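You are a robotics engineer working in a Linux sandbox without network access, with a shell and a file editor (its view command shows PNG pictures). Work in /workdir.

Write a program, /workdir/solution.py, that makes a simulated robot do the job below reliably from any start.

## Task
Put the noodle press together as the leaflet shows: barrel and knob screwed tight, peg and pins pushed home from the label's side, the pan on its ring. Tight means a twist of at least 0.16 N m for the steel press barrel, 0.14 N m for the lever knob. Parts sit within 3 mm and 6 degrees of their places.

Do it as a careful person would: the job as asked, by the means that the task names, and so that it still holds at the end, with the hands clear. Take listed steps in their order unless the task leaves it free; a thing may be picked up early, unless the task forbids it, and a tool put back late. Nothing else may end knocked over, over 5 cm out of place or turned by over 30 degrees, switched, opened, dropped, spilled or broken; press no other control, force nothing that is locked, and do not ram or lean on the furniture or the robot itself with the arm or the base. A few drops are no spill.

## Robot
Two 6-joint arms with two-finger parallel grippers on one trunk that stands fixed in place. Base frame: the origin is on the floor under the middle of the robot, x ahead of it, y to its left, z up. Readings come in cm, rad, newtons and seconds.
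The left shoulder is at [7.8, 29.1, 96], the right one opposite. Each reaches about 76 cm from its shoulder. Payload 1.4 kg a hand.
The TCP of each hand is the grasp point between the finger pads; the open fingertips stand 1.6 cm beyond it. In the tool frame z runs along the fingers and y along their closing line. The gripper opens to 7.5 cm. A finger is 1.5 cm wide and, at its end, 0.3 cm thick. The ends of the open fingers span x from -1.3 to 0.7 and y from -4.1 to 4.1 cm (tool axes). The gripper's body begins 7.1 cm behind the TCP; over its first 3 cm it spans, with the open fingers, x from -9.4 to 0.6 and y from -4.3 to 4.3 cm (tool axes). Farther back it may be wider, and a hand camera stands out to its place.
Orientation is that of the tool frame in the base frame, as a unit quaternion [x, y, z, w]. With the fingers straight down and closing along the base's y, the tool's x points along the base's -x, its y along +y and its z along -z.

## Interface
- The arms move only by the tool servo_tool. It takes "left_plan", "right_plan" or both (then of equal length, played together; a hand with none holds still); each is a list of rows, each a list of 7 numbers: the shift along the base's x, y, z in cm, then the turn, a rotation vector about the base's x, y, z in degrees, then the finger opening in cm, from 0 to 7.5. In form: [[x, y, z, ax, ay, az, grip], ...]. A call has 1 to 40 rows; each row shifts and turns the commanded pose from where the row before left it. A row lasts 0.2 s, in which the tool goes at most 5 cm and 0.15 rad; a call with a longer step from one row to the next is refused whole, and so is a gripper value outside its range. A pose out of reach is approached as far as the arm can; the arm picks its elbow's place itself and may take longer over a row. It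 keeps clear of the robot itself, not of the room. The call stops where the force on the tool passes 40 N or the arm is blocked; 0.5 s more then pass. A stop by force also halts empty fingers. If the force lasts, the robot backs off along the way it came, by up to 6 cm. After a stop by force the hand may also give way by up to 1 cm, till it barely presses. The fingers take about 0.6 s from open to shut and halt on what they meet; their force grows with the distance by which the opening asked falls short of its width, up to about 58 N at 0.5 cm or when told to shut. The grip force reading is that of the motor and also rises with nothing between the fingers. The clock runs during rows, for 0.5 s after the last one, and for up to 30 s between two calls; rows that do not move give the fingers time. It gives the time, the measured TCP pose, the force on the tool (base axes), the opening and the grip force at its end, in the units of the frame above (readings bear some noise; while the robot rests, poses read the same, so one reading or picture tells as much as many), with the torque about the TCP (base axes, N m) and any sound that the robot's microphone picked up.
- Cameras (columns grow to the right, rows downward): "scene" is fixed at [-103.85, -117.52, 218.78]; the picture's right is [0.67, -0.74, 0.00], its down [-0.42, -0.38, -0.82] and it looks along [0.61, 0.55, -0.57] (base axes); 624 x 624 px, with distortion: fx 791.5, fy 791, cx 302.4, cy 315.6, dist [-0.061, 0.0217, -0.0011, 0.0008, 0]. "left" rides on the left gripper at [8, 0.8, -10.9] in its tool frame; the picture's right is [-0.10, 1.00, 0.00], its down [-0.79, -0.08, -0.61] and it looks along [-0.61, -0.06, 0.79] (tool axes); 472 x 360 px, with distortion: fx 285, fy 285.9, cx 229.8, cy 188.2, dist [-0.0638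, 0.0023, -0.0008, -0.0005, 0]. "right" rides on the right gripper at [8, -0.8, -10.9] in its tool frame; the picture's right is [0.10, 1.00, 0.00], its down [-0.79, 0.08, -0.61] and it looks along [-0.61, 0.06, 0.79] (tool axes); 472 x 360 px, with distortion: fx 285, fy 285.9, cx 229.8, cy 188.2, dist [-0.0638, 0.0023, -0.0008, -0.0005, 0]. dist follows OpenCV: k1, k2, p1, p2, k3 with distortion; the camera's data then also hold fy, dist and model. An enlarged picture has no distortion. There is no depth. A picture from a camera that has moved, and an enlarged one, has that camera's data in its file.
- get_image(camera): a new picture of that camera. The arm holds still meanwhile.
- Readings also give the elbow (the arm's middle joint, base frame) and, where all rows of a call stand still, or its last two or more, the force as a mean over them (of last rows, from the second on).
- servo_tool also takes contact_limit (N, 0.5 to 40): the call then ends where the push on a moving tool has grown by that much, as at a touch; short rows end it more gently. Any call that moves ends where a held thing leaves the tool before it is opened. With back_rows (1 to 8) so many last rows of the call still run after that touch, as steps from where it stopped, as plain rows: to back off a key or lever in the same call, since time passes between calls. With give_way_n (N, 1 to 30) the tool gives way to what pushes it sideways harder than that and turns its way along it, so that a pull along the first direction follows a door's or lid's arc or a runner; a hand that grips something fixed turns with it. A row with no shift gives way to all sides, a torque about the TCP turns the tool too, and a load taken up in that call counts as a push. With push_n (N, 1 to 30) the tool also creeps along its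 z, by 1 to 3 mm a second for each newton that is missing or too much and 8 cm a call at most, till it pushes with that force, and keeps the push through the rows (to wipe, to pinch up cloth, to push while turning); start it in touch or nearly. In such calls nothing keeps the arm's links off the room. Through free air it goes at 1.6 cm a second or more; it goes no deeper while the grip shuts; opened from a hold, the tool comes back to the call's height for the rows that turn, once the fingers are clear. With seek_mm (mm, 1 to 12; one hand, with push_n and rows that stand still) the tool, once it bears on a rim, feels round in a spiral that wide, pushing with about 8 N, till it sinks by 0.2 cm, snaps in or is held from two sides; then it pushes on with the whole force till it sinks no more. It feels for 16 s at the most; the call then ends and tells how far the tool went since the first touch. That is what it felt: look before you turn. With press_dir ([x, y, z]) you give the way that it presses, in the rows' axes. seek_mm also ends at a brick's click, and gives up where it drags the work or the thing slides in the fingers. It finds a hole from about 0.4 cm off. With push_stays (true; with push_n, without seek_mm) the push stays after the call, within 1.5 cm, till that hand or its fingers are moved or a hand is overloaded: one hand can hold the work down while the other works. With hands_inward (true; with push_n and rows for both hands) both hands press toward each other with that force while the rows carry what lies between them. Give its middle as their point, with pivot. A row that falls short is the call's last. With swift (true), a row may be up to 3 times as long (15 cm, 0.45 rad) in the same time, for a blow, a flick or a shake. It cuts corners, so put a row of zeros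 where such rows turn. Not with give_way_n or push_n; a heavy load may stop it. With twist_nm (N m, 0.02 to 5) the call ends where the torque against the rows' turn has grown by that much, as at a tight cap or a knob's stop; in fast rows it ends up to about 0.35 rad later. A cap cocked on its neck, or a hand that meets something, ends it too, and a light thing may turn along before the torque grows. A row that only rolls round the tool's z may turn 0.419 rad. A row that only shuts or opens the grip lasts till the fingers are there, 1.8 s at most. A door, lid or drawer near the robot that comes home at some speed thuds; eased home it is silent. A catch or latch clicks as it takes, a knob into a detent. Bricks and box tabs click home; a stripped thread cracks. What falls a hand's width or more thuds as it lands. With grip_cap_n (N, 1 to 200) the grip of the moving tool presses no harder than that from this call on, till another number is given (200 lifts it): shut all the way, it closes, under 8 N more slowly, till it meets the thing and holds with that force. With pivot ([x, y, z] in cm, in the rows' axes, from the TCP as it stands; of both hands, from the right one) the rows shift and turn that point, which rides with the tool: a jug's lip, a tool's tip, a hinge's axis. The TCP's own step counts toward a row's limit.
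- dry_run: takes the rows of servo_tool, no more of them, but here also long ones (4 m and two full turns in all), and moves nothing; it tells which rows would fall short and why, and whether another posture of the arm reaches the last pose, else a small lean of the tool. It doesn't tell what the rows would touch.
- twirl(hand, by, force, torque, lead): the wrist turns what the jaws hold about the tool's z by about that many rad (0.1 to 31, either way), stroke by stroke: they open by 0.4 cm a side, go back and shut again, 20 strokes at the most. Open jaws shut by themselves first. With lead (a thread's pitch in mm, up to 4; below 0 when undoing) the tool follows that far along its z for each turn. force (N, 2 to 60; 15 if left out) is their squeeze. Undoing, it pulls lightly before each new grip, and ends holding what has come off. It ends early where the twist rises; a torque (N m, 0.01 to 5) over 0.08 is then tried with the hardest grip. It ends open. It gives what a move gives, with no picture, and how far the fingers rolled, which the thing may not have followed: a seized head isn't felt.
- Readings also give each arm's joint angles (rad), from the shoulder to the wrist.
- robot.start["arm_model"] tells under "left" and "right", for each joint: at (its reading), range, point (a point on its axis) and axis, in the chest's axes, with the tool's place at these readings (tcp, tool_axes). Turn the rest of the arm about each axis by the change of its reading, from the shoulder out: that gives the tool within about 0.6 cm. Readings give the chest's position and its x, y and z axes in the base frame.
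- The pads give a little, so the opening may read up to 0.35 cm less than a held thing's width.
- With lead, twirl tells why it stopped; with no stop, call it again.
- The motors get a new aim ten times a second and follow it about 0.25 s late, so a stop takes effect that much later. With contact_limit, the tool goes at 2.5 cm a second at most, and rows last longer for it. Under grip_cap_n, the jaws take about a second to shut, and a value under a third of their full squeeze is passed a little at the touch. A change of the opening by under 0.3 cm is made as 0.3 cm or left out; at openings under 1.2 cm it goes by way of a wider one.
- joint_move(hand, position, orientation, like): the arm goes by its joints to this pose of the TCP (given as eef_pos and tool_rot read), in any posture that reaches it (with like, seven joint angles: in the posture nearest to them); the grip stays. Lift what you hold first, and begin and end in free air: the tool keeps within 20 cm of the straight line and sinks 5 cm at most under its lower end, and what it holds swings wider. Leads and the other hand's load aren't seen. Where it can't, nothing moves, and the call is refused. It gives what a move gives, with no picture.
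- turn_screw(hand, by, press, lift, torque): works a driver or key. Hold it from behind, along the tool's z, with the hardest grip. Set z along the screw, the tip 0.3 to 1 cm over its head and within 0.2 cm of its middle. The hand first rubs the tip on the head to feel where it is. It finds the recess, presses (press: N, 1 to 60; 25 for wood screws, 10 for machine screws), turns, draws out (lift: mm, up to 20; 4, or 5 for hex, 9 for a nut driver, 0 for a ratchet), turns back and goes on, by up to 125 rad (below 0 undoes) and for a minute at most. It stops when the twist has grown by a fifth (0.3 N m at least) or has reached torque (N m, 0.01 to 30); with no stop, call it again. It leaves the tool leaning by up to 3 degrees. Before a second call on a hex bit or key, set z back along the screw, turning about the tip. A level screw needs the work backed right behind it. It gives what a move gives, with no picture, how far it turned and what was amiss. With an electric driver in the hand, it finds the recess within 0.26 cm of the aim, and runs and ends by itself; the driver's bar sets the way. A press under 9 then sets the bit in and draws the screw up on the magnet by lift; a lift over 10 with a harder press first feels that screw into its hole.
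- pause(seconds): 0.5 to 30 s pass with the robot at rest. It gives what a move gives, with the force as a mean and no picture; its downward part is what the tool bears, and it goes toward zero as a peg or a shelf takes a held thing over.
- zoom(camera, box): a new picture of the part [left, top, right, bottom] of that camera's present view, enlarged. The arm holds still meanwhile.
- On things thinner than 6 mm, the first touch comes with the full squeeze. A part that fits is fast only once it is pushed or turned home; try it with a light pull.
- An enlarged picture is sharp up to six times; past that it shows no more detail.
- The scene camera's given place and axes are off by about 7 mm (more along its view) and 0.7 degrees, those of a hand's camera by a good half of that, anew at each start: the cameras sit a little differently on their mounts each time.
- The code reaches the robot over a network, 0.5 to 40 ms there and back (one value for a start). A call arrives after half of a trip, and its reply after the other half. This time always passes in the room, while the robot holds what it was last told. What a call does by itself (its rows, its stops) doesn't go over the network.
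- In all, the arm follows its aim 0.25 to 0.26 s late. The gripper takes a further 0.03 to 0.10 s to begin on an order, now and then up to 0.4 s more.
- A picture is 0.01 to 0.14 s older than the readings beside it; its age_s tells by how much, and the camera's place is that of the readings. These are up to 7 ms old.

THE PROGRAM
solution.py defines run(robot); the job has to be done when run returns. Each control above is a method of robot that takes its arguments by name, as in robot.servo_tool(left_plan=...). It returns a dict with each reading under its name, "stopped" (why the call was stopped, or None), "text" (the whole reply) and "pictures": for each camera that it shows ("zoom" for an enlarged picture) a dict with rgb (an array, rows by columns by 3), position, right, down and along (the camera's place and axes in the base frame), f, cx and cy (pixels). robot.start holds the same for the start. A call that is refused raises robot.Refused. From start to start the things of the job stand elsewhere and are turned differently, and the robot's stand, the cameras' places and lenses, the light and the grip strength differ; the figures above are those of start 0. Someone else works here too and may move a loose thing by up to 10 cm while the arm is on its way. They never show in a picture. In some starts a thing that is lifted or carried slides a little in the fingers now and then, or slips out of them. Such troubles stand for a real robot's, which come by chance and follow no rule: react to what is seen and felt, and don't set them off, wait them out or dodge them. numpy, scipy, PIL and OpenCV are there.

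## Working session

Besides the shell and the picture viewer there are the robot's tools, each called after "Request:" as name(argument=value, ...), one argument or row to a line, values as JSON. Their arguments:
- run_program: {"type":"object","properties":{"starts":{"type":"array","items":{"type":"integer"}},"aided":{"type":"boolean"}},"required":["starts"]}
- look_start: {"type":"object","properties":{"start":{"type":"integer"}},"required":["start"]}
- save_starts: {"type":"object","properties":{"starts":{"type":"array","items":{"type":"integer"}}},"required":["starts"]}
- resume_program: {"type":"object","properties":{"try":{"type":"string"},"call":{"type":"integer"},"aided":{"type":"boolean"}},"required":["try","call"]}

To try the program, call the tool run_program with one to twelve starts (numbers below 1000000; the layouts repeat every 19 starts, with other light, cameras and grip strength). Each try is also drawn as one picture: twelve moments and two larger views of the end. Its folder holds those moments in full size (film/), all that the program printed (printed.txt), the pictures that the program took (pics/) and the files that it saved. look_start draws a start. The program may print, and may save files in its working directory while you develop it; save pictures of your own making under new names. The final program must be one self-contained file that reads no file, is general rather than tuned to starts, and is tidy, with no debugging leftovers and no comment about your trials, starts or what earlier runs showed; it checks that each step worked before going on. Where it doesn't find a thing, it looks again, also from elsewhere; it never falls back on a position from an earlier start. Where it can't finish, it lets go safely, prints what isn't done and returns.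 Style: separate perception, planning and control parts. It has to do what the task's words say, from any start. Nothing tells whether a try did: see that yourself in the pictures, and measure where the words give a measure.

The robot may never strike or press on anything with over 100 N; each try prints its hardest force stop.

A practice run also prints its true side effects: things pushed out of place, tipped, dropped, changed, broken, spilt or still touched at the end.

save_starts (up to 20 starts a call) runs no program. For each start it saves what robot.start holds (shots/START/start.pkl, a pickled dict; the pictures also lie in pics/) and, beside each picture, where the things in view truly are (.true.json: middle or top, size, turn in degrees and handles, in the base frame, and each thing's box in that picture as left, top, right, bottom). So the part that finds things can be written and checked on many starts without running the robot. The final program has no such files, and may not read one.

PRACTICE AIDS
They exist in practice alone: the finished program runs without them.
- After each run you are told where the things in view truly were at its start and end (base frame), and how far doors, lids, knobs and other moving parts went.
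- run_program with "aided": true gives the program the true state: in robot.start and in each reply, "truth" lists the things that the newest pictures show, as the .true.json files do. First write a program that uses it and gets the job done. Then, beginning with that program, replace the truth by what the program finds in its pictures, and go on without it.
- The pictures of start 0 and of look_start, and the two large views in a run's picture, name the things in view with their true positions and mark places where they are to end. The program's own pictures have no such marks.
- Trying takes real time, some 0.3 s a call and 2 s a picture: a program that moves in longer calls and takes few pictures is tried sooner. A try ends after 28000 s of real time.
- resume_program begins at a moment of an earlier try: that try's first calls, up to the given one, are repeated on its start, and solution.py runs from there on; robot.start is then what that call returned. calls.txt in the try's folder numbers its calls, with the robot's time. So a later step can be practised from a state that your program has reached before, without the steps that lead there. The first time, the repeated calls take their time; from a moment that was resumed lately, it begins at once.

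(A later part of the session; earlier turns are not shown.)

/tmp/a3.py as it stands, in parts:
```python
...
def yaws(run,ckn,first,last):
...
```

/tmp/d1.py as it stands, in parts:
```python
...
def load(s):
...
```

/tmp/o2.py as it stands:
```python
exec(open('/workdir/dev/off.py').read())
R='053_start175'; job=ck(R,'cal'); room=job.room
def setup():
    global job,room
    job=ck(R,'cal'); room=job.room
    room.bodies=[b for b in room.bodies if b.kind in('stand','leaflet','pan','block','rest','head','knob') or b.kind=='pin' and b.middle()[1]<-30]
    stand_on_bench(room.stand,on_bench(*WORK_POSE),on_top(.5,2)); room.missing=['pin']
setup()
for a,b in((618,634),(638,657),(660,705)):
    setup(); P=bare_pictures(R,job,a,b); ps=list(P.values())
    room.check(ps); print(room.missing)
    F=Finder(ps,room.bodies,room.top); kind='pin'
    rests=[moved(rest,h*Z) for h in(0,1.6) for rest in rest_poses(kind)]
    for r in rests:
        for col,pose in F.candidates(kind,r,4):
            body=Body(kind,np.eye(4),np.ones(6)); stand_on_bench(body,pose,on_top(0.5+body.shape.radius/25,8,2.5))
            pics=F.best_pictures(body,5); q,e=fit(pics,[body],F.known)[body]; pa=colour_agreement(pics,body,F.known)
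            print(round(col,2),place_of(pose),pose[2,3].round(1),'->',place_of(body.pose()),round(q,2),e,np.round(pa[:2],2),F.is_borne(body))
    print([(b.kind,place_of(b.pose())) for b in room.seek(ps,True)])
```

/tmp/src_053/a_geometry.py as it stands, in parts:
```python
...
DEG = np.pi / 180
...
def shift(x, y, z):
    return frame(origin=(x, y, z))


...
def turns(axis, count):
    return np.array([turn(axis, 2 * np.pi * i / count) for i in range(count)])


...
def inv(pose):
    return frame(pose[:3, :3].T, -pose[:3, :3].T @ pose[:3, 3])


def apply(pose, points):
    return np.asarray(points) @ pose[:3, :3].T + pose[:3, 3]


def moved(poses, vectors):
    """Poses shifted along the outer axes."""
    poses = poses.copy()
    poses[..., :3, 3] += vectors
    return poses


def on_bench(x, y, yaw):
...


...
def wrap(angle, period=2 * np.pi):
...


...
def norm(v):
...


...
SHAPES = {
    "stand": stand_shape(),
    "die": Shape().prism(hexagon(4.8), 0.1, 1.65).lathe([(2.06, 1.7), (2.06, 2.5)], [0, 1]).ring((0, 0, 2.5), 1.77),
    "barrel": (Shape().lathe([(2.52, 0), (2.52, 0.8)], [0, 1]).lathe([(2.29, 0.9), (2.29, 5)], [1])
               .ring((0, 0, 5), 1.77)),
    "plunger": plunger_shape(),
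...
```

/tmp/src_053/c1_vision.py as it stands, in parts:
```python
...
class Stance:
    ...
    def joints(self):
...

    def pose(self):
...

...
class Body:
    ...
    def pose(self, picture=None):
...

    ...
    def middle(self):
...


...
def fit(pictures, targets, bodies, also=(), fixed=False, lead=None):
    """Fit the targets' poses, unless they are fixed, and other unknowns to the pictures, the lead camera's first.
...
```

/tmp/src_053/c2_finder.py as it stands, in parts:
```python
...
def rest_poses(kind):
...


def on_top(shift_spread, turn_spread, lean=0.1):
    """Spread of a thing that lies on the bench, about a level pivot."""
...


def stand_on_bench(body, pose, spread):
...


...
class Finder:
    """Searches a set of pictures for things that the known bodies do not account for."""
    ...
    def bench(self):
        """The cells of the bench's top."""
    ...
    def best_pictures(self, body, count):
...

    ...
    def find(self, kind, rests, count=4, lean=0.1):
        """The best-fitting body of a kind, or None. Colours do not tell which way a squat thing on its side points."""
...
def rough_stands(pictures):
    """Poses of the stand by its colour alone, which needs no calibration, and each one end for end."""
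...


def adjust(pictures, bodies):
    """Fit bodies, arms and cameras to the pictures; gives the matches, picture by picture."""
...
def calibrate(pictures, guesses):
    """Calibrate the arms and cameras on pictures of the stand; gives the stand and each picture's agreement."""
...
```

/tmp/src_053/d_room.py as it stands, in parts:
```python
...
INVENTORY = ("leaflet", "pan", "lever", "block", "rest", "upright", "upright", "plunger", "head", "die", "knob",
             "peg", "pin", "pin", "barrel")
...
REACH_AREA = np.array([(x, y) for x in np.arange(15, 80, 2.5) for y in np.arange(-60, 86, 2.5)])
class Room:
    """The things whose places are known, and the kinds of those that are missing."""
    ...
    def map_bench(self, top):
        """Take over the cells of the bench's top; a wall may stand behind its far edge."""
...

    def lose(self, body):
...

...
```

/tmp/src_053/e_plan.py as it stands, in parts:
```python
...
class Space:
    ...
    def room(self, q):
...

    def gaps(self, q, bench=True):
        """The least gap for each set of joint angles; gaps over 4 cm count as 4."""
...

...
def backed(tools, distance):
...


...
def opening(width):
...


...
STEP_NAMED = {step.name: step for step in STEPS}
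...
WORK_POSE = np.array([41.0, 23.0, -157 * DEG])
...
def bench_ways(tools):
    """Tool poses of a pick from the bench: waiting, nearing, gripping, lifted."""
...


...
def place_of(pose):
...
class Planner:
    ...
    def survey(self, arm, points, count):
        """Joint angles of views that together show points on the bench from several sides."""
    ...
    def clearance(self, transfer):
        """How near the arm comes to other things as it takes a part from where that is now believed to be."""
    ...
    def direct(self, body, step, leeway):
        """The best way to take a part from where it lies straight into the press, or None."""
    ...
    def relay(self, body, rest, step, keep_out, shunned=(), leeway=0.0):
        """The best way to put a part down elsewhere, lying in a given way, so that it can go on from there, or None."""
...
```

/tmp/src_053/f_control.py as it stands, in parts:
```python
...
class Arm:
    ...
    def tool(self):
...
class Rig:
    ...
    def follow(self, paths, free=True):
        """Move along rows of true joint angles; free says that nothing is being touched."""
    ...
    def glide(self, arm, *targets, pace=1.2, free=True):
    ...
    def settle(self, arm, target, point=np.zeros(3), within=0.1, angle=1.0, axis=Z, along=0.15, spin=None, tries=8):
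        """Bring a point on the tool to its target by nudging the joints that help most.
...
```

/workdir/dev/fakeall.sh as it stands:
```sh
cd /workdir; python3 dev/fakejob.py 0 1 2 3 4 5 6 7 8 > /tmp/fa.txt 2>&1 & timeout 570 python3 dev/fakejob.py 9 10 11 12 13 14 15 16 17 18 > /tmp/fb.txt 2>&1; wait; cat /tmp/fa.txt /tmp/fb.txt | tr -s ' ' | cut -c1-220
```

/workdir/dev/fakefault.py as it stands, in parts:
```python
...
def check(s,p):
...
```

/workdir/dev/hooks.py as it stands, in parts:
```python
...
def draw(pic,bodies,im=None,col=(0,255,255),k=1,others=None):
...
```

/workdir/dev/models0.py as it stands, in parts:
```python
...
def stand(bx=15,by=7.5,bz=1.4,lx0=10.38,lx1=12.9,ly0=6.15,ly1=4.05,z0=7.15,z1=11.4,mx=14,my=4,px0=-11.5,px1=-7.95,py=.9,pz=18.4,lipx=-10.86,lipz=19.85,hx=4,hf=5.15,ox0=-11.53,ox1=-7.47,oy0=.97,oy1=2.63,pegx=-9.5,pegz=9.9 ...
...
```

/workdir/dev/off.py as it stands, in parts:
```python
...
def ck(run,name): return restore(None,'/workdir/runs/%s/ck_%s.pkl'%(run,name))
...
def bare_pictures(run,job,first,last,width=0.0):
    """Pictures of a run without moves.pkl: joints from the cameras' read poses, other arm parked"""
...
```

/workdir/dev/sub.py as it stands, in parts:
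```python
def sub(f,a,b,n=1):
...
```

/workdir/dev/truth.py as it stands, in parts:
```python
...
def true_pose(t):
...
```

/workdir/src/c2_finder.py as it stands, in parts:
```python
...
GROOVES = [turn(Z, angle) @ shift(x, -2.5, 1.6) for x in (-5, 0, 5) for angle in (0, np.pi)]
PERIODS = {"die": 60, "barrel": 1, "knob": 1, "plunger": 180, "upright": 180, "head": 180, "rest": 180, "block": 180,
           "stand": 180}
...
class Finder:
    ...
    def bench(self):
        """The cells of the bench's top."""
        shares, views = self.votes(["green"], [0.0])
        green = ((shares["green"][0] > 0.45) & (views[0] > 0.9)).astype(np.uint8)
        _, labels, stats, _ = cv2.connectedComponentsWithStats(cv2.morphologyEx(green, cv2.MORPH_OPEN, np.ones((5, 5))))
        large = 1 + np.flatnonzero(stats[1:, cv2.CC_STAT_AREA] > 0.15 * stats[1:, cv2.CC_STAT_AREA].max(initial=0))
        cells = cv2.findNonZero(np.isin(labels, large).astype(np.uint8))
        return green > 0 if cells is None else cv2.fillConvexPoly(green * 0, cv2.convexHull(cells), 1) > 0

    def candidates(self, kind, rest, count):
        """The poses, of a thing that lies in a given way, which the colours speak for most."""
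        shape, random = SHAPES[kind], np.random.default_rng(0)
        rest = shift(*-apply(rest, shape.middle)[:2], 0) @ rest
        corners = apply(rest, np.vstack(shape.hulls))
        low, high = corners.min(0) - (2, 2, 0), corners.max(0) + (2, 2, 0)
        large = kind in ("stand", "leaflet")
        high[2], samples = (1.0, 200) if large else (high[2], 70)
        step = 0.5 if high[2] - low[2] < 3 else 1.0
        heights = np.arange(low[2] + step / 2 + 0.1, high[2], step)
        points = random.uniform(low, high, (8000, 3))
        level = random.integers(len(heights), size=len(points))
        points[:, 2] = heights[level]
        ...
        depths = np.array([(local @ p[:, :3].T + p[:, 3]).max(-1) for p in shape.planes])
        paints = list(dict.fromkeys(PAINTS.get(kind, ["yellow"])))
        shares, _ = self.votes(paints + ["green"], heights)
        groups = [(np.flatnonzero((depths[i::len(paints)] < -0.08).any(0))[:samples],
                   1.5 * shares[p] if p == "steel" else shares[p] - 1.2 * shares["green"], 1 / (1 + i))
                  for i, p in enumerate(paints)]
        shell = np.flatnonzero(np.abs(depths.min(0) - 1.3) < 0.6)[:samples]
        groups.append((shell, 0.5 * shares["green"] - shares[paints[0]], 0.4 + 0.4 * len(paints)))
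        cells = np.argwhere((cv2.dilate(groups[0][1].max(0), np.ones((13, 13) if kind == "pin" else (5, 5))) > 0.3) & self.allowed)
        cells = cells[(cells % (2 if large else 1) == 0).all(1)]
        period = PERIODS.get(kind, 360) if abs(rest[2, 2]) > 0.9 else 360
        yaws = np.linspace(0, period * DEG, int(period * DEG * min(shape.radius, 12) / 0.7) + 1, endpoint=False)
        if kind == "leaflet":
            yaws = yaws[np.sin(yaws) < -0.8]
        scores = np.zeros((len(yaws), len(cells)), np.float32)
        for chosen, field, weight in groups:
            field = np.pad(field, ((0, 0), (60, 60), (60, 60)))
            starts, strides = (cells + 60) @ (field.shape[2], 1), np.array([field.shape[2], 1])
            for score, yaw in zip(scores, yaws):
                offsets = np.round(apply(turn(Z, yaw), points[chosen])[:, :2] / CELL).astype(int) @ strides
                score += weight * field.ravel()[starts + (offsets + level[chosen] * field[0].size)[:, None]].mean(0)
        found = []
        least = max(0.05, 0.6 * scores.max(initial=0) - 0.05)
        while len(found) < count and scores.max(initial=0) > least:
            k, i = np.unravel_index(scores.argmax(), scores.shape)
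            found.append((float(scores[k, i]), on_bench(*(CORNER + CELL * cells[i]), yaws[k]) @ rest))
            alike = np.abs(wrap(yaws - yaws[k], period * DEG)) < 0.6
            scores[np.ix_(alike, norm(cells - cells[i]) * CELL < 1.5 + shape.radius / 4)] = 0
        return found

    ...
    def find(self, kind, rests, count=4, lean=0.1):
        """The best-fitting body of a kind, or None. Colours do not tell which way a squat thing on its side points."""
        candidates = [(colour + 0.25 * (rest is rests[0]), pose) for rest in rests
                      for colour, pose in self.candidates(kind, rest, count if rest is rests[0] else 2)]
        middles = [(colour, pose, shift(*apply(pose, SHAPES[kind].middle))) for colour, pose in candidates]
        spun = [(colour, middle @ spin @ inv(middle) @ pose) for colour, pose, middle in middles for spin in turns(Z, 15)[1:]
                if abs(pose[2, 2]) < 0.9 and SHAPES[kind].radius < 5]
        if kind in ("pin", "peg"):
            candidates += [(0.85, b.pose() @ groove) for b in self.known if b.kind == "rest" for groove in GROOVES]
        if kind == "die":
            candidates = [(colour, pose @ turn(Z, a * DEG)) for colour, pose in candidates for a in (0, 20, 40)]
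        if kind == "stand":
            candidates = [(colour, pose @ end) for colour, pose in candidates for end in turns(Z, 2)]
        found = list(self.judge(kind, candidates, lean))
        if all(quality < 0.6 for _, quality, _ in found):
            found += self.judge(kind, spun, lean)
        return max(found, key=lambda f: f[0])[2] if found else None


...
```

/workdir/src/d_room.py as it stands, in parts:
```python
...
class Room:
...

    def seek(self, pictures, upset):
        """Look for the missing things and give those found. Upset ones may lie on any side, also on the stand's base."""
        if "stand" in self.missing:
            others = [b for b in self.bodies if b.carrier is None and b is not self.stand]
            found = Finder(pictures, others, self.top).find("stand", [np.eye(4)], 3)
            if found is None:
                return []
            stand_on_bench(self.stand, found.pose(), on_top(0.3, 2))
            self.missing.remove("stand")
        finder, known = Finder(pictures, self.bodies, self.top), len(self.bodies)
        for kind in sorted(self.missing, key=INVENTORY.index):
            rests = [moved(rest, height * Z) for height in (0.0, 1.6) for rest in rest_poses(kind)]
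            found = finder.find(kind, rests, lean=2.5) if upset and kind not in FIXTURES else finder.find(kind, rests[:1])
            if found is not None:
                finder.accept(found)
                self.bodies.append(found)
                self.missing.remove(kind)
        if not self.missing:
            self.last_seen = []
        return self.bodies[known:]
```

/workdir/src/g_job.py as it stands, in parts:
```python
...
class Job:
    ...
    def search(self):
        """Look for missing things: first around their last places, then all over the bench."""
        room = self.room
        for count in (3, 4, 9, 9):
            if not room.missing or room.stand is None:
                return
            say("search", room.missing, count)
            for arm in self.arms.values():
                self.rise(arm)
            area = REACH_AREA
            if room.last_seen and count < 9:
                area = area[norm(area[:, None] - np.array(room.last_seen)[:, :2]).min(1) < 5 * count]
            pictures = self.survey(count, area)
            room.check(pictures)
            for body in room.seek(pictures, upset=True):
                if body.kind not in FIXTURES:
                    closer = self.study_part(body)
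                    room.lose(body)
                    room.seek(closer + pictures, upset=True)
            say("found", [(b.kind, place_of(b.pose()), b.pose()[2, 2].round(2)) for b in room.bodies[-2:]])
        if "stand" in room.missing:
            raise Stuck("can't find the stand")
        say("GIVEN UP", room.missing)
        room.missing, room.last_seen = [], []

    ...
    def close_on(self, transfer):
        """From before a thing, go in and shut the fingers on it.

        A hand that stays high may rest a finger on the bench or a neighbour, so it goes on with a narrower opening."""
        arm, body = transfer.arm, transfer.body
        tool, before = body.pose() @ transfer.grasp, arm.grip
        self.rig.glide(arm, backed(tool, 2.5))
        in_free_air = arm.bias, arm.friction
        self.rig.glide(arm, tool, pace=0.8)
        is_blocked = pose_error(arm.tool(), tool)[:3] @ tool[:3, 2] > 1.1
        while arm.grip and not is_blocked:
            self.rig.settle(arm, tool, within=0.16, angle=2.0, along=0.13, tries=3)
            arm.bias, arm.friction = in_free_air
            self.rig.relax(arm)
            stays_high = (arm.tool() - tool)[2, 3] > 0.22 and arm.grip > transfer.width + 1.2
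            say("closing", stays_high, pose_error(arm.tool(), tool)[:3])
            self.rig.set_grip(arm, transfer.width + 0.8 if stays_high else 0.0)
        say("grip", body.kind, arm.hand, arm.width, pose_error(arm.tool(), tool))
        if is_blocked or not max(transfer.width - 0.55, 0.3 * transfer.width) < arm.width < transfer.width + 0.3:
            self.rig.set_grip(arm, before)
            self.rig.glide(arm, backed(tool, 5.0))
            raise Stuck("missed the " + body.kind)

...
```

```bash
cd /workdir; sed -n '470,560p' src/e_plan.py; grep -n "def way_costs" -A22 src/e_plan.py; cat > /tmp/o5.py <<'EOF'
exec(open('/workdir/dev/off.py').read())
R='053_start175'; job=ck(R,'cal'); room=job.room
room.bodies=[b for b in room.bodies if b.kind in('stand','leaflet','pan','block','rest','head','knob','pin')]
stand_on_bench(room.stand,on_bench(*WORK_POSE),on_top(.5,2))
for b in room.bodies:
    if b.kind=='pin':
        for lee in(0,.5):
            t=job.planner.direct(b,STEP_NAMED['pivot pin'],lee)
            print(place_of(b.pose()),lee,t and (t.arm.hand,t.cost,job.planner.clearance(t),(b.pose()@t.grasp)[:3,2]))
p=bare_pictures(R,job,598,598,3.8)[598]
print(p.stance.pose())
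cv2.imwrite('/tmp/v.png',draw(p,room.bodies,k=2)[...,::-1])
EOF
python3 /tmp/o5.py
```

```text
    def clearance(self, transfer):
        """How near the arm comes to other things as it takes a part from where that is now believed to be."""
        space = self.space(transfer.arm, opening(transfer.width), [transfer.body])
        return space.gaps(space.joints(bench_ways(transfer.body.pose() @ transfer.grasp)[1:3]), bench=False).min()

    def pick_costs(self, arm, body, grasps, leeway=0.0):
        costs = grasps.costs + self.unrest * self.random.random(len(grasps.costs))
        return costs + self.costs(arm, bench_ways(body.pose() @ grasps.poses), grasps.widths, [body], leeway=leeway)

    def seat_costs(self, arm, step, body, poses, widths, stand, leeway=0.0):
        """Costs of taking a part into the press, for each grasp and each of the part's like turns."""
        held = (SYMMETRY[step.kind][None] @ poses[:, None]).reshape(-1, 4, 4)
        ways = (stand @ step.route)[None] @ held[:, None]
        ways = np.concatenate([ways, backed(ways[:, -1:], 3.5)], 1)
        costs = self.costs(arm, ways, np.repeat(widths, len(SYMMETRY[step.kind])), [body], True, leeway)
        if step.kind in SCREWED:
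            costs += np.nan_to_num(2 - SIDE[arm.hand] * arm.calibration.inverse(ways[:, 1])[:, 5])
        return costs.reshape(len(poses), -1)

    def roll_range(self, arm, tool, width, but):
        """How far the tool can roll back and on about its own z."""
        angles, space = np.arange(-45, 46) * 0.1, self.space(arm, width, but)
        q = space.joints(np.array([tool @ turn(Z, a) for a in angles]))
        good = space.room(q) > 0.1
        good[good] = space.gaps(q[good]) > FINE
        good[1:] &= np.abs(np.diff(np.nan_to_num(q), axis=0)).max(1) < 0.5
        return -0.1 * np.cumprod(good[44::-1]).sum(), 0.1 * np.cumprod(good[46:]).sum()

    def backing(self, arm, step, other):
        """A tool pose with the fingertips on the far face, either side of a pin, and their point of touch."""
        stand, options = self.room.stand.pose(), []
        face, width, spins = BACKINGS[step.name]
        far = shift(step.seat[0, 3], face, step.seat[2, 3])
        for spin, tilt in itertools.product(np.array(spins) * DEG, np.arange(-50, 51, 10) * DEG):
            touch = np.array([0.8 * np.clip(-6 * tilt, -1, 1), 0, 1.6])
            options.append((stand @ far @ turn(Y, spin) @ turn(X, np.pi / 2) @ turn(Y, tilt) @ shift(*-touch), touch))
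        tools, inward = np.array([tool for tool, _ in options]), stand[:3, :3] @ step.inward
        space = self.space(arm, width, other=other)
        costs = way_costs(space, np.stack([moved(tools, d * inward) for d in (4.0, 0.7, 2.0)], 1))
        pusher = apply(self.partner(arm).calibration.forward(other[-1]), HAND_BALLS[:, :3])
        for i in np.flatnonzero(np.isfinite(costs)):
            levers = jacobian(arm.hand, space.joints(tools[i]), options[i][1])[:3].T @ inward
            costs[i] += 0.1 * norm(levers[3:]) + 10 / (norm(apply(tools[i], HAND_BALLS[:, :3])[:, None] - pusher).min() - 3)
        if not np.isfinite(costs.min()):
            raise Stuck("no room to back the press")
        return options[costs.argmin()]

    def direct(self, body, step, leeway):
        """The best way to take a part from where it lies straight into the press, or None."""
        best, grasps = None, self.grasps(body.kind, body.pose(), leeway > 0)
        for arm in self.arms.values():
            costs = self.pick_costs(arm, body, grasps) + step.liking(grasps)
            few = np.argsort(costs)[:min(np.isfinite(costs).sum(), 1200 // len(SYMMETRY[step.kind]))]
            if len(few):
                costs = costs[few] + self.seat_costs(arm, step, body, grasps.poses[few], grasps.widths[few],
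                                                     self.room.stand.pose(), leeway).min(1)
                i = few[costs.argmin()]
                if costs.min() < (best.cost if best else np.inf):
                    best = Transfer(body, arm, grasps.poses[i], grasps.widths[i], costs.min())
        return best

    def mending(self, body, step):
        """The best grasp of a part that is in the press."""
        grasps, options = self.grasps(body.kind, np.eye(4)), []
        costs = grasps.costs + step.liking(grasps) + self.unrest * self.random.random(len(grasps.costs))
        few = np.flatnonzero(np.isfinite(costs))
        for arm in self.arms.values():
            found = costs[few, None] + self.seat_costs(arm, step, body, grasps.poses[few], grasps.widths[few], self.room.stand.pose())
            i, k = np.unravel_index(found.argmin(), found.shape)
            options.append(Transfer(body, arm, SYMMETRY[body.kind][k] @ grasps.poses[few[i]], grasps.widths[few[i]], found.min()))
        best = min(options, key=lambda t: t.cost)
        if np.isinf(best.cost):
            raise Stuck("no way to take the %s again" % step.name)
        return best

    def blockers(self, body, leeway):
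        """The loose parts that lie in the way of the best grasp of a part."""
        grasps = self.grasps(body.kind, body.pose(), bold=True)
        near = [b for b in self.room.loose() if b is not body and norm(b.middle() - body.middle()) < 25 + b.shape.radius]
        ways, options = bench_ways(body.pose() @ grasps.poses), []
        for arm in self.arms.values():
            costs = grasps.costs + self.costs(arm, ways, grasps.widths, [body] + near, leeway=leeway)
            few = np.argsort(costs)[:min(np.isfinite(costs).sum(), 60)]
            hits = {b: np.isinf(self.costs(arm, ways[few], grasps.widths[few], {body, *near} - {b}, leeway=leeway)) for b in near}
            for k, i in enumerate(few):
                blocking = [b for b in near if hits[b][k]]
                options.append((costs[i] + 3 * len(blocking), blocking))
        return min(options, key=lambda o: o[0], default=(0, []))[1]

    def spots(self, body, rest, keep_out, shunned):
        """Free poses for a part on the bench, and a cost for each."""
138:def way_costs(space, ways, leeway=0.0):
139-    """Costs of ways (n x k tool poses); infinite where one is out of reach or not clear.
140-
141-    The first and the last pose need not be met closely, so they may lie nearer to the joints' ends."""
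142-    q = space.joints(ways)
143-    room = (space.room(q) + np.r_[0.06, np.zeros(q.shape[1] - 2), 0.06]).min(1) + min(0.15 * leeway, 0.04)
144-    good = (room > ROOM) & (np.abs(np.diff(np.nan_to_num(q), axis=1)).max((1, 2), initial=0) < 0.9)
145-    good &= bench_gaps(ways, space.width).min(1) + leeway > FINE
146-    costs = np.full(len(ways), np.inf)
147-    gaps = space.gaps(q[good], False).min(1, initial=4.0) + leeway
148-    costs[good] = np.where(gaps > FINE, 0.5 / (np.maximum(gaps, 0) + 0.4) + 0.15 / np.minimum(room[good], 0.4), np.inf)
149-    return costs
150-
151-
152-# ======================================================================================
153-# Planning 2: grasps, and the ways of the parts into the press (in the stand's frame)
154-# ======================================================================================
155-
156-def around(count):
157-    return [np.array([np.cos(a), np.sin(a), 0.0]) for a in np.arange(count) * np.pi / count]
158-
159-
160-# Holds: the point between the pads, the closing line, the width there, how far the fingers
[ 44.13 -14.38  -3.12] 0 None
[ 44.13 -14.38  -3.12] 0.5 None
[ 34.99 -36.4   -3.05] 0 None
[ 34.99 -36.4   -3.05] 0.5 None
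[[ 0.09  0.99  0.15 42.81]
 [ 0.85  0.   -0.53 -9.89]
 [-0.53  0.17 -0.83 80.94]
 [ 0.    0.    0.    1.  ]]
```

View /tmp/v.png

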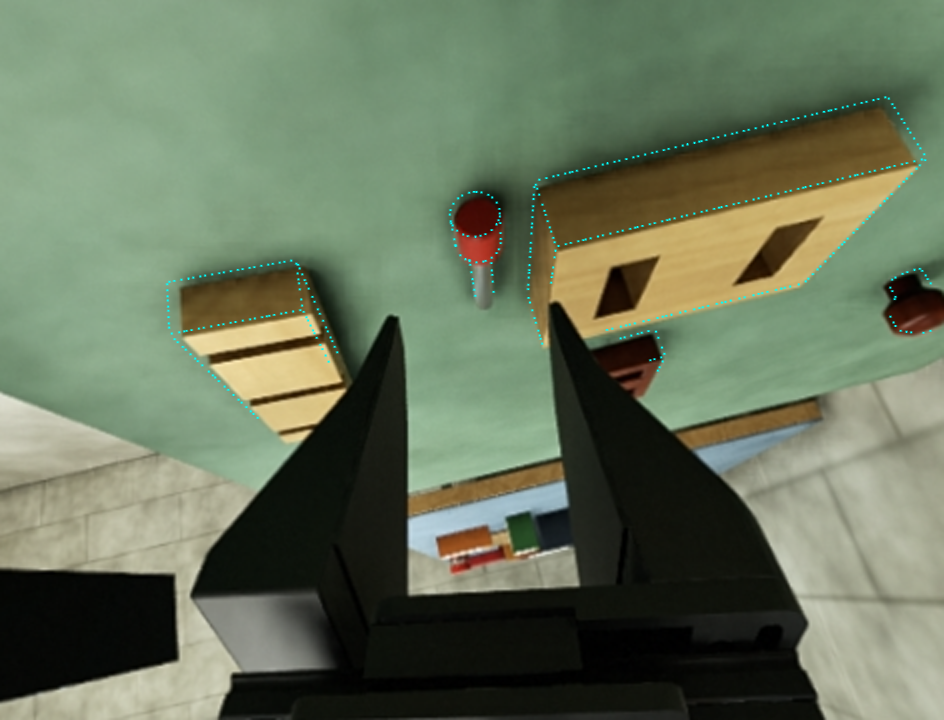

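```bash
cd /workdir; grep -n "^FREE\|^FINE\|FREE, \|ROOM =" src/e_plan.py | head -4; grep -n "last_seen\|clearance(" src/*.py dev/*.py | cut -c1-170; cat > /tmp/o6.py <<'EOF'
exec(open('/tmp/o2.py').read().split('setup()\nfor')[0]); setup()
room.bodies=[b for b in room.bodies if b.kind!='pin']
P=bare_pictures(R,job,1760,1800); ps=list(P.values()); C=list(bare_pictures(R,job,1802,1810).values())
for pics in (ps,C+ps):
    F=Finder(pics,room.bodies,room.top); kind='pin'
    rests=[moved(rest,h*Z) for h in(0,1.6) for rest in rest_poses(kind)]
    _j=F.judge
    def j(*a):
        for r in _j(*a): print(round(r[0],2),round(r[1],2),r[2].pose()[:3,3],r[2].pose()[:3,1]); yield r
    F.judge=j; b=F.find(kind,rests,lean=2.5); print('found',b and b.pose()[:3,3])
cv2.imwrite('/tmp/v.png',np.hstack([cv2.resize(draw(p,room.bodies+([b] if b else [])),(472,360)) for p in C[1::2]])[...,::-1])
EOF
python3 /tmp/o6.py
```

```text
10:FINE, FREE = 0.1, 2.0
11:ROOM = 0.07
70:def find_path(space, start, goal, margin=FREE, trail=(), tries=500):
src/d_room.py:24:        self.missing, self.last_seen = list(INVENTORY), []
src/d_room.py:60:        self.last_seen.append(body.middle())
src/d_room.py:92:            self.last_seen = []
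src/e_plan.py:470:    def clearance(self, transfer):
src/g_job.py:158:            if room.last_seen and count < 9:
src/g_job.py:159:                area = area[norm(area[:, None] - np.array(room.last_seen)[:, :2]).min(1) < 5 * count]
src/g_job.py:171:        room.missing, room.last_seen = [], []
src/g_job.py:224:        arm.grip, needed = opening(transfer.width), min(self.planner.clearance(transfer) - 0.3, 0.4)
src/g_job.py:226:        if self.refind(body, [self.rig.picture(arm.hand)]) > 1.5 or not self.planner.clearance(transfer) > needed:
dev/fakefault.py:44:    if not s.missing: s.last_seen=[]
0.84 0.49 [ 50.8  -30.07  77.2 ] [0.01 0.01 1.  ]
0.83 0.43 [ 51.08 -30.5   77.53] [-0.06  0.04  1.  ]
0.76 0.41 [ 50.88 -30.59  77.73] [-0.01  0.04  1.  ]
0.83 0.44 [ 51.08 -30.55  77.62] [-0.07 -0.01  1.  ]
0.76 0.41 [ 50.86 -30.5   77.7 ] [ 0.   -0.01  1.  ]
0.81 0.46 [ 50.84 -29.96  77.33] [-0.01 -0.    1.  ]
0.8 0.46 [ 50.84 -30.39  77.67] [-0.01  0.04  1.  ]
0.8 0.45 [ 50.81 -30.07  77.11] [-0.    0.01  1.  ]
0.78 0.43 [ 50.81 -30.01  77.22] [ 0.01 -0.02  1.  ]
0.83 0.41 [ 51.12 -30.94  77.38] [-0.06 -0.04  1.  ]
found [ 50.8  -30.07  77.2 ]
found None
```

View /tmp/v.png

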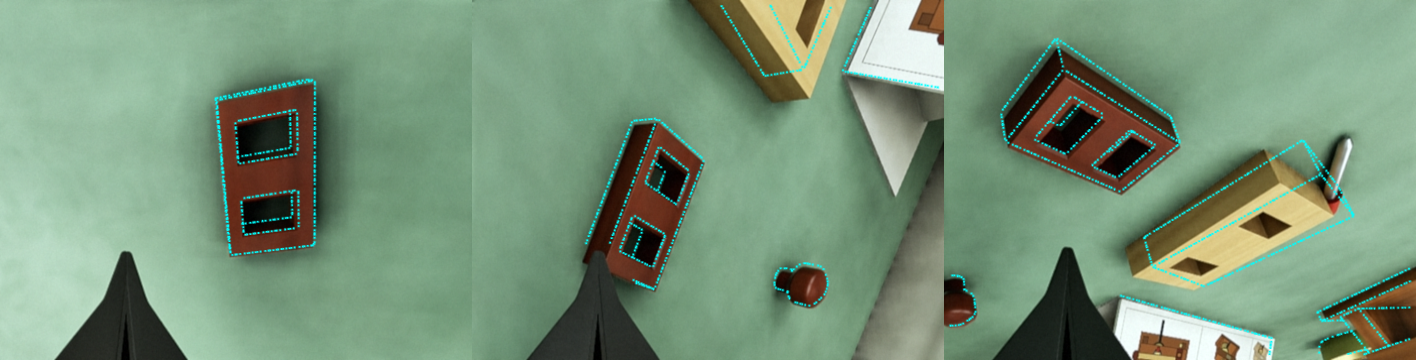

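```bash
cd /workdir; sed -n 30,50p dev/fakefault.py; cat > /tmp/e1.py <<'EOF'
exec(open('/workdir/dev/sub.py').read())
sub('d_','self.missing, self.last_seen = list(INVENTORY), []','self.missing, self.last_seen = list(INVENTORY), {}')
sub('d_','self.last_seen.append(body.middle())','self.last_seen.setdefault(body.kind, []).append(body.middle())')
sub('d_','''        if not self.missing:
            self.last_seen = []
''','')
sub('d_','''            self.missing.remove("stand")
''','''            self.missing.remove("stand")
            self.last_seen.pop("stand", None)
''')
sub('d_','''    def seek(self, pictures, upset):''','''    def follow(self, pictures):
        """Fit the things on the bench anew, as one that has been nudged would hide what now lies in its old place."""
        finder = Finder(pictures, [])
        for body in [b for b in self.bodies if b.carrier is None and b.kind not in ("stand", "leaflet")]:
            before, views, fits = body.pose(), finder.best_pictures(body, 5), []
            for widen in (1, 4, 8):
                stand_on_bench(body, before, on_top(0.25 * widen, 1.5 * widen))
                quality, count = fit(views, [body], self.bodies)[body]
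                fits.append((quality * (count > 60) - 0.015 * widen, body.pose()))
                if fits[-1][0] > 0.55:
                    break
            quality, pose = max(fits, key=lambda f: f[0])
            stand_on_bench(body, pose if quality > 0.42 else before, on_top(0.3, 2))

    def seek(self, pictures, upset):''')
sub('g_','''            area = REACH_AREA
            if room.last_seen and count < 9:
                area = area[norm(area[:, None] - np.array(room.last_seen)[:, :2]).min(1) < 5 * count]
            pictures = self.survey(count, area)
            room.check(pictures)
''','''            area, places = REACH_AREA, [place[:2] for kind in room.missing for place in room.last_seen.get(kind, [])]
            if places and count < 9:
                area = area[norm(area[:, None] - places).min(1) < 5 * count]
            pictures = self.survey(count, area)
            room.check(pictures)
            room.follow(pictures)
''')
sub('g_','''                    room.seek(closer + pictures, upset=True)
''','''                    room.seek(closer + pictures, upset=True)
                if body.kind not in room.missing:
                    room.last_seen.pop(body.kind, None)
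''')
sub('g_','room.missing, room.last_seen = [], []','room.missing = []')
# finder
sub('c2','''PERIODS = {''','''# The point by which a thing is looked for, where that is not its middle.
HUBS = {"pin": -0.9 * Y}
PERIODS = {''')
sub('c2','''        rest = shift(*-apply(rest, shape.middle)[:2], 0) @ rest
''','''        hub = HUBS.get(kind, shape.middle)
        rest, span = shift(*-apply(rest, hub)[:2], 0) @ rest, min(shape.radius + norm(hub - shape.middle), 12)
''')
sub('c2','np.ones((13, 13) if kind == "pin" else (5, 5))','np.ones((5, 5))')
sub('c2','int(period * DEG * min(shape.radius, 12) / 0.7)','int(period * DEG * span / 0.7)')
sub('c2','''            alike = np.abs(wrap(yaws - yaws[k], period * DEG)) < 0.6
''','''            alike = np.abs(wrap(yaws - yaws[k], period * DEG)) < (4.0 if kind in HUBS else 0.6)
''')
sub('c2','''Colours do not tell which way a squat thing on its side points."""''','''Colours may not tell which way a pin or an upset squat thing points."""''')
sub('c2','''        middles = [(colour, pose, shift(*apply(pose, SHAPES[kind].middle))) for colour, pose in candidates]
        spun = [(colour, middle @ spin @ inv(middle) @ pose) for colour, pose, middle in middles for spin in turns(Z, 15)[1:]
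                if abs(pose[2, 2]) < 0.9 and SHAPES[kind].radius < 5]
''','''        hubs = [(colour, pose, shift(*apply(pose, HUBS.get(kind, SHAPES[kind].middle)))) for colour, pose in candidates]
        spun = [(colour, hub @ spin @ inv(hub) @ pose) for colour, pose, hub in hubs for spin in turns(Z, 15)[1:]
                if (abs(pose[2, 2]) < 0.9) != (kind == "pin") and SHAPES[kind].radius < 5]
''')
# narrower fingers in tight places
sub('e_','''    def clearance(self, transfer):
        """How near the arm comes to other things as it takes a part from where that is now believed to be."""
        space = self.space(transfer.arm, opening(transfer.width), [transfer.body])
        return space.gaps(space.joints(bench_ways(transfer.body.pose() @ transfer.grasp)[1:3]), bench=False).min()
''','''    def clearance(self, transfer, width):
        """How near the arm comes to other things as it takes a part from where that is now believed to be."""
        space = self.space(transfer.arm, width, [transfer.body])
        return space.gaps(space.joints(bench_ways(transfer.body.pose() @ transfer.grasp)[1:3]), bench=False).min()

    def best_opening(self, transfer):
        """In a tight place, the opening that leaves the fingers as much room outside as inside."""
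        widths = np.linspace(opening(transfer.width), transfer.width + 1.2, 6)
        return float(max(widths, key=lambda w: min(self.clearance(transfer, w) + 0.6, (w - transfer.width) / 2)))
''')
sub('g_','''        arm.grip, needed = opening(transfer.width), min(self.planner.clearance(transfer) - 0.3, 0.4)
''','''        arm.grip = self.planner.best_opening(transfer)
        needed = min(self.planner.clearance(transfer, arm.grip) - 0.3, 0.4)
''')
sub('g_','not self.planner.clearance(transfer) > needed','not self.planner.clearance(transfer, arm.grip) > needed')
sub('g_','''        self.rig.glide(arm, backed(tool, 2.5))
        in_free_air''','''        self.rig.glide(arm, backed(tool, 2.5))
        if arm.grip < transfer.width + 1.9:
            self.rig.settle(arm, backed(tool, 2.5), within=0.2, angle=2.0, axis=tool[:3, 2], along=0.5, tries=3)
        in_free_air''')
EOF
python3 /tmp/e1.py; sed -i '/if not s.missing: s.last_seen=\[\]/d' dev/fakefault.py; grep -n "def wrap" -A3 src/a_geometry.py
cat > /tmp/o7.py <<'EOF'
exec(open('/tmp/o2.py').read().split('setup()\nfor')[0])
for a,b in((618,634),(638,657),(660,705),(1760,1800),(1120,1165)):
    setup(); room.last_seen={}
    if a>1000: room.bodies=[x for x in room.bodies if x.kind!='pin']
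    P=bare_pictures(R,job,a,b); ps=list(P.values()); t=time.time()
    was={x:x.pose() for x in room.bodies}; room.check(ps); room.follow(ps); t1=time.time()
    print(room.missing,[(x.kind,(place_of(x.pose())-place_of(was[x])).round(2)) for x in room.bodies[2:]])
    print('   ',[(x.kind,place_of(x.pose())) for x in room.seek(ps,True)],round(t1-t,1),round(time.time()-t1,1))
pin=room.bodies[-1]; st=STEP_NAMED['fork pin']
for lee in(0,.35,.7):
    t=job.planner.relay(pin,rest_poses('pin')[0],st,place_of(room.stand.pose())[None],(),lee)
    print(lee,t and (t.arm.hand,t.cost,t.width,t.grasp[:3,3],job.planner.best_opening(t),job.planner.clearance(t,job.planner.best_opening(t))))
EOF
time python3 /tmp/o7.py
```

```text
    if b is not s.stand: W['lost'].append(b)
Room.lose=lose
def seek(s,pictures,upset):
    if 'stand' in s.missing: s.missing.remove('stand')
    out,rng=[],W['rng']
    for b in W['lost']:
        if b.kind not in s.missing: continue
        if b.carrier is not None:
            for i in range(4000):
                rests=rest_poses(b.kind); p=on_bench(*(b.middle()[:2]+rng.normal(size=2)*(3+i/50)),rng.uniform(0,6.3))@rests[rng.integers(len(rests))]; skin=apply(p,b.shape.skin)
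                if (skin[:,:2]>(24,-38)).all() and (skin[:,:2]<(66,68)).all() and min(sh.distance(apply(inv(po),skin)).min() for sh,po,_ in s.solids())>1: break
            stand_on_bench(b,p,on_top(.3,2))
        s.bodies.append(b); s.missing.remove(b.kind); out.append(b)
    W['lost']=[b for b in W['lost'] if b not in out]
    if not s.missing: s.last_seen=[]
    return out
Room.seek=seek
def measure(s,arm,step,body,spread):
    if fault('stand',.008): s.room.lose(s.room.stand); raise Stuck('the stand is not where it was')
    return .9,100
Job.measure=measure
77:def wrap(angle, period=2 * np.pi):
78-    return (angle + period / 2) % period - period / 2
79-
80-
['pin'] [('pan', array([0., 0., 0.])), ('block', array([ 1.18, -1.21,  0.1 ])), ('rest', array([ 0.04, -0.1 , -0.  ])), ('head', array([-0.04, -0.01, -0.  ])), ('knob', array([-0.2 , -0.05,  0.  ])), ('pin', array([0.04, 0.11, 0.01]))]
    [('pin', array([ 46.82, -14.32,   2.68]))] 1.1 1.0
['pin'] [('pan', array([0., 0., 0.])), ('block', array([ 1.25, -1.14,  0.11])), ('rest', array([-0.03, -0.09, -0.01])), ('head', array([0.04, 0.14, 0.  ])), ('knob', array([ 0.02,  0.2 , -0.  ])), ('pin', array([-0.15,  0.01, -0.01]))]
    [('pin', array([ 46.93, -14.39,   2.67]))] 1.5 1.0
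['pin'] [('pan', array([ 0.21, -0.25, -0.  ])), ('block', array([ 1.32, -1.3 ,  0.11])), ('rest', array([ 0.1 , -0.22, -0.  ])), ('head', array([ 0.03, -0.16,  0.01])), ('knob', array([ 0.01, -0.05, -0.  ])), ('pin', array([0.05, 0.11, 0.01]))]
    [('pin', array([ 46.99, -14.48,   2.68]))] 2.4 1.2
['pin'] [('pan', array([-0.02, -0.04,  0.  ])), ('block', array([ 1.27, -1.22,  0.1 ])), ('rest', array([ 0.04, -0.12,  0.  ])), ('head', array([ 0.1 ,  0.01, -0.  ])), ('knob', array([-0.1, -0.2,  0. ]))]
    [('pin', array([ 46.86, -14.36,   2.68]))] 2.1 0.9
['pin'] [('pan', array([ 0.09, -0.11, -0.01])), ('block', array([ 1.26, -1.26,  0.11])), ('rest', array([ 0.08, -0.22, -0.  ])), ('head', array([ 0.02, -0.06,  0.  ])), ('knob', array([ 0.05, -0.05,  0.  ]))]
    [('pin', array([ 46.87, -14.45,   2.68]))] 2.2 1.2
0 None
0.35 ('right', np.float64(6.784600324639458), np.float64(1.6), array([ 0.21, -1.68,  1.19]), 3.0, np.float64(-0.045818130549201974))
0.7 ('right', np.float64(5.822549452265116), np.float64(1.6), array([ 0.  , -1.67,  1.23]), 2.8, np.float64(-0.39327098834595525))
real	0m16.618s
user	0m20.938s
sys	0m0.240s
```

```bash
cd /workdir; cat > dev/stock.py <<'EOF'
"""python3 dev/stock.py RUN... : take_stock offline from a run's first pictures, against the truth"""
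import sys
exec(open('/workdir/dev/off.py').read()); cv2.setNumThreads(1)
for R in sys.argv[1:]:
    job=ck('052_start164','cal'); ps=list(bare_pictures(R,job,1,100).values()); overview,closer=ps[:18],ps[18:30]
    for a in job.arms.values():
        for u in (a.calibration.offsets,a.calibration.footing,a.calibration.mount): u.value*=0
    t=time.time(); g=rough_stands(overview); stand,ag=calibrate(closer,rough_stands(closer)+g)
    pictures=closer+overview; adjust(pictures,[stand]); room=Room()
    room.stand,room.bodies=stand,[stand]; room.map_bench(Finder(pictures,[stand]).bench()); room.seek(pictures,upset=False); adjust(pictures,room.bodies)
    L=int(R.split('start')[1])%19; T={}
    for f in _g.glob('/workdir/shots/%d/pics/*.true.json'%L):
        x=json.load(open(f)); T.update({(y['name'],tuple(y['centre'])):y for y in (x['things'] if isinstance(x,dict) else x)})
    def errs():
        e={}
        for y in T.values():
            if y['name'] in KIND:
                k=KIND[y['name']]; P=true_pose(y); e[k]=max(e.get(k,0),min([norm((b.pose()-P)[:2,3]) for b in room.bodies if b.kind==k]+[99]))
        return 'pin %.2f worst %s %.2f'%(e.get('pin',-1),max(e,key=e.get),max(e.values()))
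    a=errs(); room.follow(overview); b=errs()
    for p in [b for b in room.bodies if b.kind=='pin']: room.lose(p)
    room.seek(overview,True)
    print(R,L,a,'| follow',b,'| upset',errs(),room.missing,round(time.time()-t),flush=True)
EOF
export OMP_NUM_THREADS=1 OPENBLAS_NUM_THREADS=1; (python3 dev/stock.py $(for i in 165 166 167 168 169 170 171 172 173 174; do echo 053_start$i; done) > /tmp/s1.txt 2>&1 &  python3 dev/stock.py 053_start175 053_start176 $(for i in 158 159 160 161 162 163 164; do echo 052_start$i; done) > /tmp/s2.txt 2>&1; wait); cat /tmp/s1.txt /tmp/s2.txt
```

```text
053_start165 13 pin 1.13 worst upright 23.00 | follow pin 1.13 worst upright 23.00 | upset pin 1.08 worst peg 19.01 [] 32
053_start166 14 pin 1.00 worst die 1.54 | follow pin 0.99 worst pan 1.54 | upset pin 1.03 worst pan 1.54 [] 41
053_start167 15 pin 0.25 worst plunger 0.34 | follow pin 0.25 worst plunger 0.34 | upset pin 0.25 worst plunger 0.34 [] 40
053_start168 16 pin 0.64 worst die 0.87 | follow pin 0.68 worst peg 1.02 | upset pin 0.68 worst peg 1.02 [] 31
053_start169 17 pin 0.77 worst plunger 0.93 | follow pin 0.79 worst plunger 0.93 | upset pin 0.80 worst plunger 0.93 [] 33
053_start170 18 pin 0.55 worst pin 0.55 | follow pin 0.56 worst pin 0.56 | upset pin 0.53 worst pin 0.53 [] 35
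053_start171 0 pin 1.47 worst pin 1.47 | follow pin 1.46 worst pin 1.46 | upset pin 1.45 worst pin 1.45 [] 41
053_start172 1 pin 0.42 worst pin 0.42 | follow pin 0.42 worst pin 0.42 | upset pin 0.45 worst pin 0.45 [] 34
053_start173 2 pin 0.75 worst upright 0.81 | follow pin 0.75 worst upright 0.82 | upset pin 0.73 worst upright 0.82 [] 34
053_start174 3 pin 0.10 worst upright 0.59 | follow pin 0.09 worst upright 0.13 | upset pin 0.10 worst upright 0.13 [] 33
053_start175 4 pin 0.32 worst die 0.40 | follow pin 0.33 worst die 0.39 | upset pin 0.38 worst die 0.39 [] 34
053_start176 5 pin 0.52 worst plunger 0.83 | follow pin 0.52 worst plunger 0.83 | upset pin 0.53 worst plunger 0.83 [] 31
052_start158 6 pin 1.36 worst pan 1.94 | follow pin 1.35 worst pan 1.93 | upset pin 1.35 worst pan 1.93 [] 33
052_start159 7 pin 0.63 worst upright 0.76 | follow pin 0.63 worst upright 0.75 | upset pin 0.62 worst upright 0.75 [] 36
052_start160 8 pin 0.26 worst pan 0.48 | follow pin 0.26 worst pan 0.50 | upset pin 0.28 worst pan 0.50 [] 32
052_start161 9 pin 1.01 worst peg 1.11 | follow pin 1.00 worst head 1.12 | upset pin 1.00 worst head 1.12 [] 37
052_start162 10 pin 0.74 worst pan 1.07 | follow pin 0.76 worst pan 1.06 | upset pin 0.73 worst pan 1.06 [] 34
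052_start163 11 pin 44.31 worst barrel 99.00 | follow pin 44.28 worst barrel 99.00 | upset pin 0.51 worst barrel 99.00 ['leaflet', 'barrel'] 41
052_start164 12 pin 0.30 worst stand 5.17 | follow pin 0.29 worst stand 5.17 | upset pin 0.29 worst stand 5.17 [] 42
```

```bash
cd /workdir; export OMP_NUM_THREADS=1 OPENBLAS_NUM_THREADS=1; sed -e "s#exec(open('/workdir/dev/off.py').read())#exec(open('/workdir/dev/off.py').read().replace('/workdir/src/','/tmp/src_053/')); Room.follow=lambda *a:0#" -e "s#    a=errs();#    print(ag,[(b.kind,place_of(b.pose()).round(1)) for b in room.bodies],room.missing); a=errs();#" dev/stock.py > /tmp/stock_old.py; python3 /tmp/stock_old.py 053_start165 052_start163 052_start164 & (bash dev/fakeall.sh | head -22 | cut -c1-100 > /tmp/fa.txt); wait; cat /tmp/fa.txt; grep -h "calibrated\|^\[[0-9]*\] \[('stand'" runs/052_start163/log.txt runs/052_start164/log.txt | cut -c1-900
```

```text
[0.67 0.67 0.64 0.66 0.59 0.66 0.74 0.72 0.65 0.72 0.73 0.71] [('stand', array([43.8, 19.5,  1.6])), ('leaflet', array([74.5, 29.9, -1.7])), ('pan', array([40.4, 56.8,  1.6])), ('lever', array([59.2, 29.4,  1.5])), ('block', array([51. , -2.4,  1.6])), ('rest', array([33.5, -5.4,  1.6])), ('upright', array([39.6, -0.2,  0.2])), ('plunger', array([58.1, 54.9,  1.9])), ('head', array([ 52.7, -11.2,   1.4])), ('die', array([41.3, 44.9,  0.9])), ('knob', array([27.2,  2.5,  0.1])), ('peg', array([44.8, -0.2, -3.1])), ('pin', array([ 51.5, -20.5,  -2.5])), ('pin', array([ 31. , -19.7,  -0.2])), ('barrel', array([29.9, 52.3, -0. ]))] ['upright']
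053_start165 13 pin 1.10 worst upright 22.98 | follow pin 1.10 worst upright 22.98 | upset pin 1.06 worst peg 19.01 [] 52
[0.68 0.65 0.69 0.69 0.7  0.7  0.7  0.66 0.71 0.65 0.74 0.71] [('stand', array([44.4, 14.6, -1.6])), ('pan', array([31.8, 54.6,  2.3])), ('lever', array([29.9, 21.7, -1.6])), ('block', array([ 46.6, -11.8,   1.6])), ('rest', array([ 29.1, -14.9,   1.6])), ('upright', array([57.6,  7.5,  0.9])), ('upright', array([ 53.7, -23.4,   1.7])), ('plunger', array([43.1, 43.8,  0.3])), ('head', array([ 41.9, -28.1,   1.9])), ('die', array([57.1, 26. ,  0.8])), ('knob', array([ 56.8, -16.3,   0. ])), ('peg', array([ 36.9, -13.3,   0.4])), ('pin', array([ 60.4, -29. ,   2.1]))] ['leaflet', 'pin', 'barrel']
052_start163 11 pin 44.31 worst barrel 99.00 | follow pin 44.31 worst barrel 99.00 | upset pin 0.51 worst barrel 99.00 ['leaflet', 'barrel'] 63
[0.69 0.66 0.72 0.61 0.68 0.66 0.72 0.73 0.68 0.75 0.68 0.7 ] [('stand', array([51.3, 13.1, -1.6])), ('leaflet', array([80.1,  9.2, -1.6])), ('pan', array([54.4, 49.7, -0.3])), ('lever', array([29.9, 19. , -1.8])), ('block', array([51.7, -6.7,  1.6])), ('rest', array([34.2, -9.8,  1.6])), ('upright', array([63.4, -0.6,  0.5])), ('upright', array([65.6, 14.5,  1.4])), ('plunger', array([38.8, 28. , -0.2])), ('head', array([ 64.2, -24.2,   2.9])), ('die', array([28.3, 38.3,  0.5])), ('knob', array([ 26.1, -18.2,  -0. ])), ('peg', array([38. , 20.9, -3. ])), ('pin', array([25.2, -4.3, -2.1])), ('pin', array([ 43.2, -25.4,  -0.7])), ('barrel', array([38.4, 50.4, -0. ]))] []
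052_start164 12 pin 0.34 worst stand 5.01 | follow pin 0.34 worst stand 5.01 | upset pin 0.32 worst stand 5.01 [] 53
0 OK 34s calls 467 sim 909 upri leve peg? die! | | | | upri | peg |0.3/99 | pin |0.3/99 pin |0.5/89 
1 OK 34s calls 433 sim 882 leve | | | | upri | peg |0.3/99 | pin |0.6/79 pin |0.6/79 PULL-head PULL-
2 OK 41s calls 486 sim 964 die upri leve pan die | barr | | | upri | peg |0.5/89 | pin! |0.6/79 pin 
3 OK 35s calls 445 sim 888 die upri leve | | | | | peg |0.3/99 | pin |0.5/89 pin |0.6/79 head | knob
4 OK 28s calls 425 sim 869 die | barr | | upri! | upri | peg! |0.5/89 | pin |0.6/79 |0.5/25 head | k
5 OK 20s calls 395 sim 818 leve | | | | | |0.5/89 | pin |0.3/99 pin |0.6/79 head | knob | | 
6 OK 22s calls 426 sim 849 die leve pin? | | | | | peg |0.3/99 | |0.3/99 pin |0.3/99 PULL-head PULL-
7 OK 19s calls 407 sim 832 leve | | | | upri | peg |0.5/89 | |0.3/99 pin |0.6/79 PULL-head PULL-head
8 OK 20s calls 430 sim 883 leve peg | | | | upri | |0.3/99 | pin |0.5/89 pin |0.6/79 head | knob | p
9 OK 27s calls 424 sim 854 knob upri | barr | | | | peg |0.5/89 leve | pin |0.6/79 pin |0.6/79 head 
10 OK 34s calls 447 sim 879 upri leve? barr | | plun | | upri | peg |0.5/89 | |0.3/99 pin |0.3/99 he
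11 OK 35s calls 459 sim 909 die leve | barr | | | upri | peg |0.5/89 | pin! |0.5/89 pin |0.6/79 head
12 OK 31s calls 406 sim 815 plun leve peg pan | | | | | |0.3/99 | pin |0.6/79 pin |0.5/89 head | | |
13 OK 29s calls 382 sim 772 leve! peg | | plun | | | |0.3/99 | pin |0.3/99 pin |0.6/79 | | pan | 
14 OK 26s calls 441 sim 899 upri upri leve? peg | | | | | |0.3/99 leve | |0.3/99 pin |0.5/89 head | 
15 OK 18s calls 402 sim 828 die | | | | | peg |0.3/99 leve | |0.3/99 pin |0.5/89 head | knob | pan |
16 OK 19s calls 435 sim 868 leve pin | | | | | peg |0.5/89 | |0.6/79 pin |0.6/79 head | knob | pan |
17 OK 23s calls 450 sim 912 die leve | | | | upri | peg |0.5/89 | pin |0.5/89 pin |0.6/79 head | kno
18 OK 19s calls 410 sim 823 leve | | | | | peg |0.3/99 | pin |0.3/99 pin |0.5/89 PULL-head PULL-head
[72] calibrated [0.69 0.65 0.7  0.69 0.7  0.71 0.71 0.66 0.71 0.65 0.74 0.71]
[72] [('stand', array([44.42, 14.53, -1.59])), ('pan', array([31.73, 54.54,  2.31])), ('lever', array([29.86, 21.61, -1.62])), ('block', array([ 46.56, -11.93,   1.58])), ('rest', array([ 29.07, -15.01,   1.57])), ('upright', array([ 53.68, -23.45,   1.69])), ('upright', array([57.63,  7.48,  0.86])), ('plunger', array([43.11, 43.7 ,  0.27])), ('head', array([ 41.92, -28.2 ,   1.85])), ('die', array([57.08, 25.93,  0.8 ])), ('knob', array([ 56.82, -16.44,  -0.05])), ('peg', array([ 36.94, -13.42,   0.44])), ('pin', array([ 60.38, -29.14,   2.05]))] ['leaflet', 'pin', 'barrel']
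[72] calibrated [0.7  0.67 0.72 0.6  0.69 0.68 0.72 0.73 0.68 0.75 0.68 0.7 ]
[111] [('stand', array([51.36, 12.8 , -1.58])), ('leaflet', array([80.15,  8.77, -1.63])), ('pan', array([54.78, 49.35, -0.35])), ('lever', array([29.98, 18.92, -1.78])), ('block', array([51.58, -6.97,  1.57])), ('rest', array([34.07, -9.92,  1.57])), ('upright', array([63.34, -0.9 ,  0.51])), ('upright', array([65.63, 14.11,  1.39])), ('plunger', array([39.03, 27.85,  2.91])), ('head', array([ 64.  , -24.51,   2.91])), ('die', array([28.54, 38.2 ,  0.47])), ('knob', array([ 25.95, -18.25,   0.27])), ('peg', array([38.15, 20.75, -2.99])), ('pin', array([ 42.9 , -25.48,  -0.75])), ('pin', array([25.14, -4.26, -2.14])), ('barrel', array([38.73, 50.23,  0.  ]))] []
```

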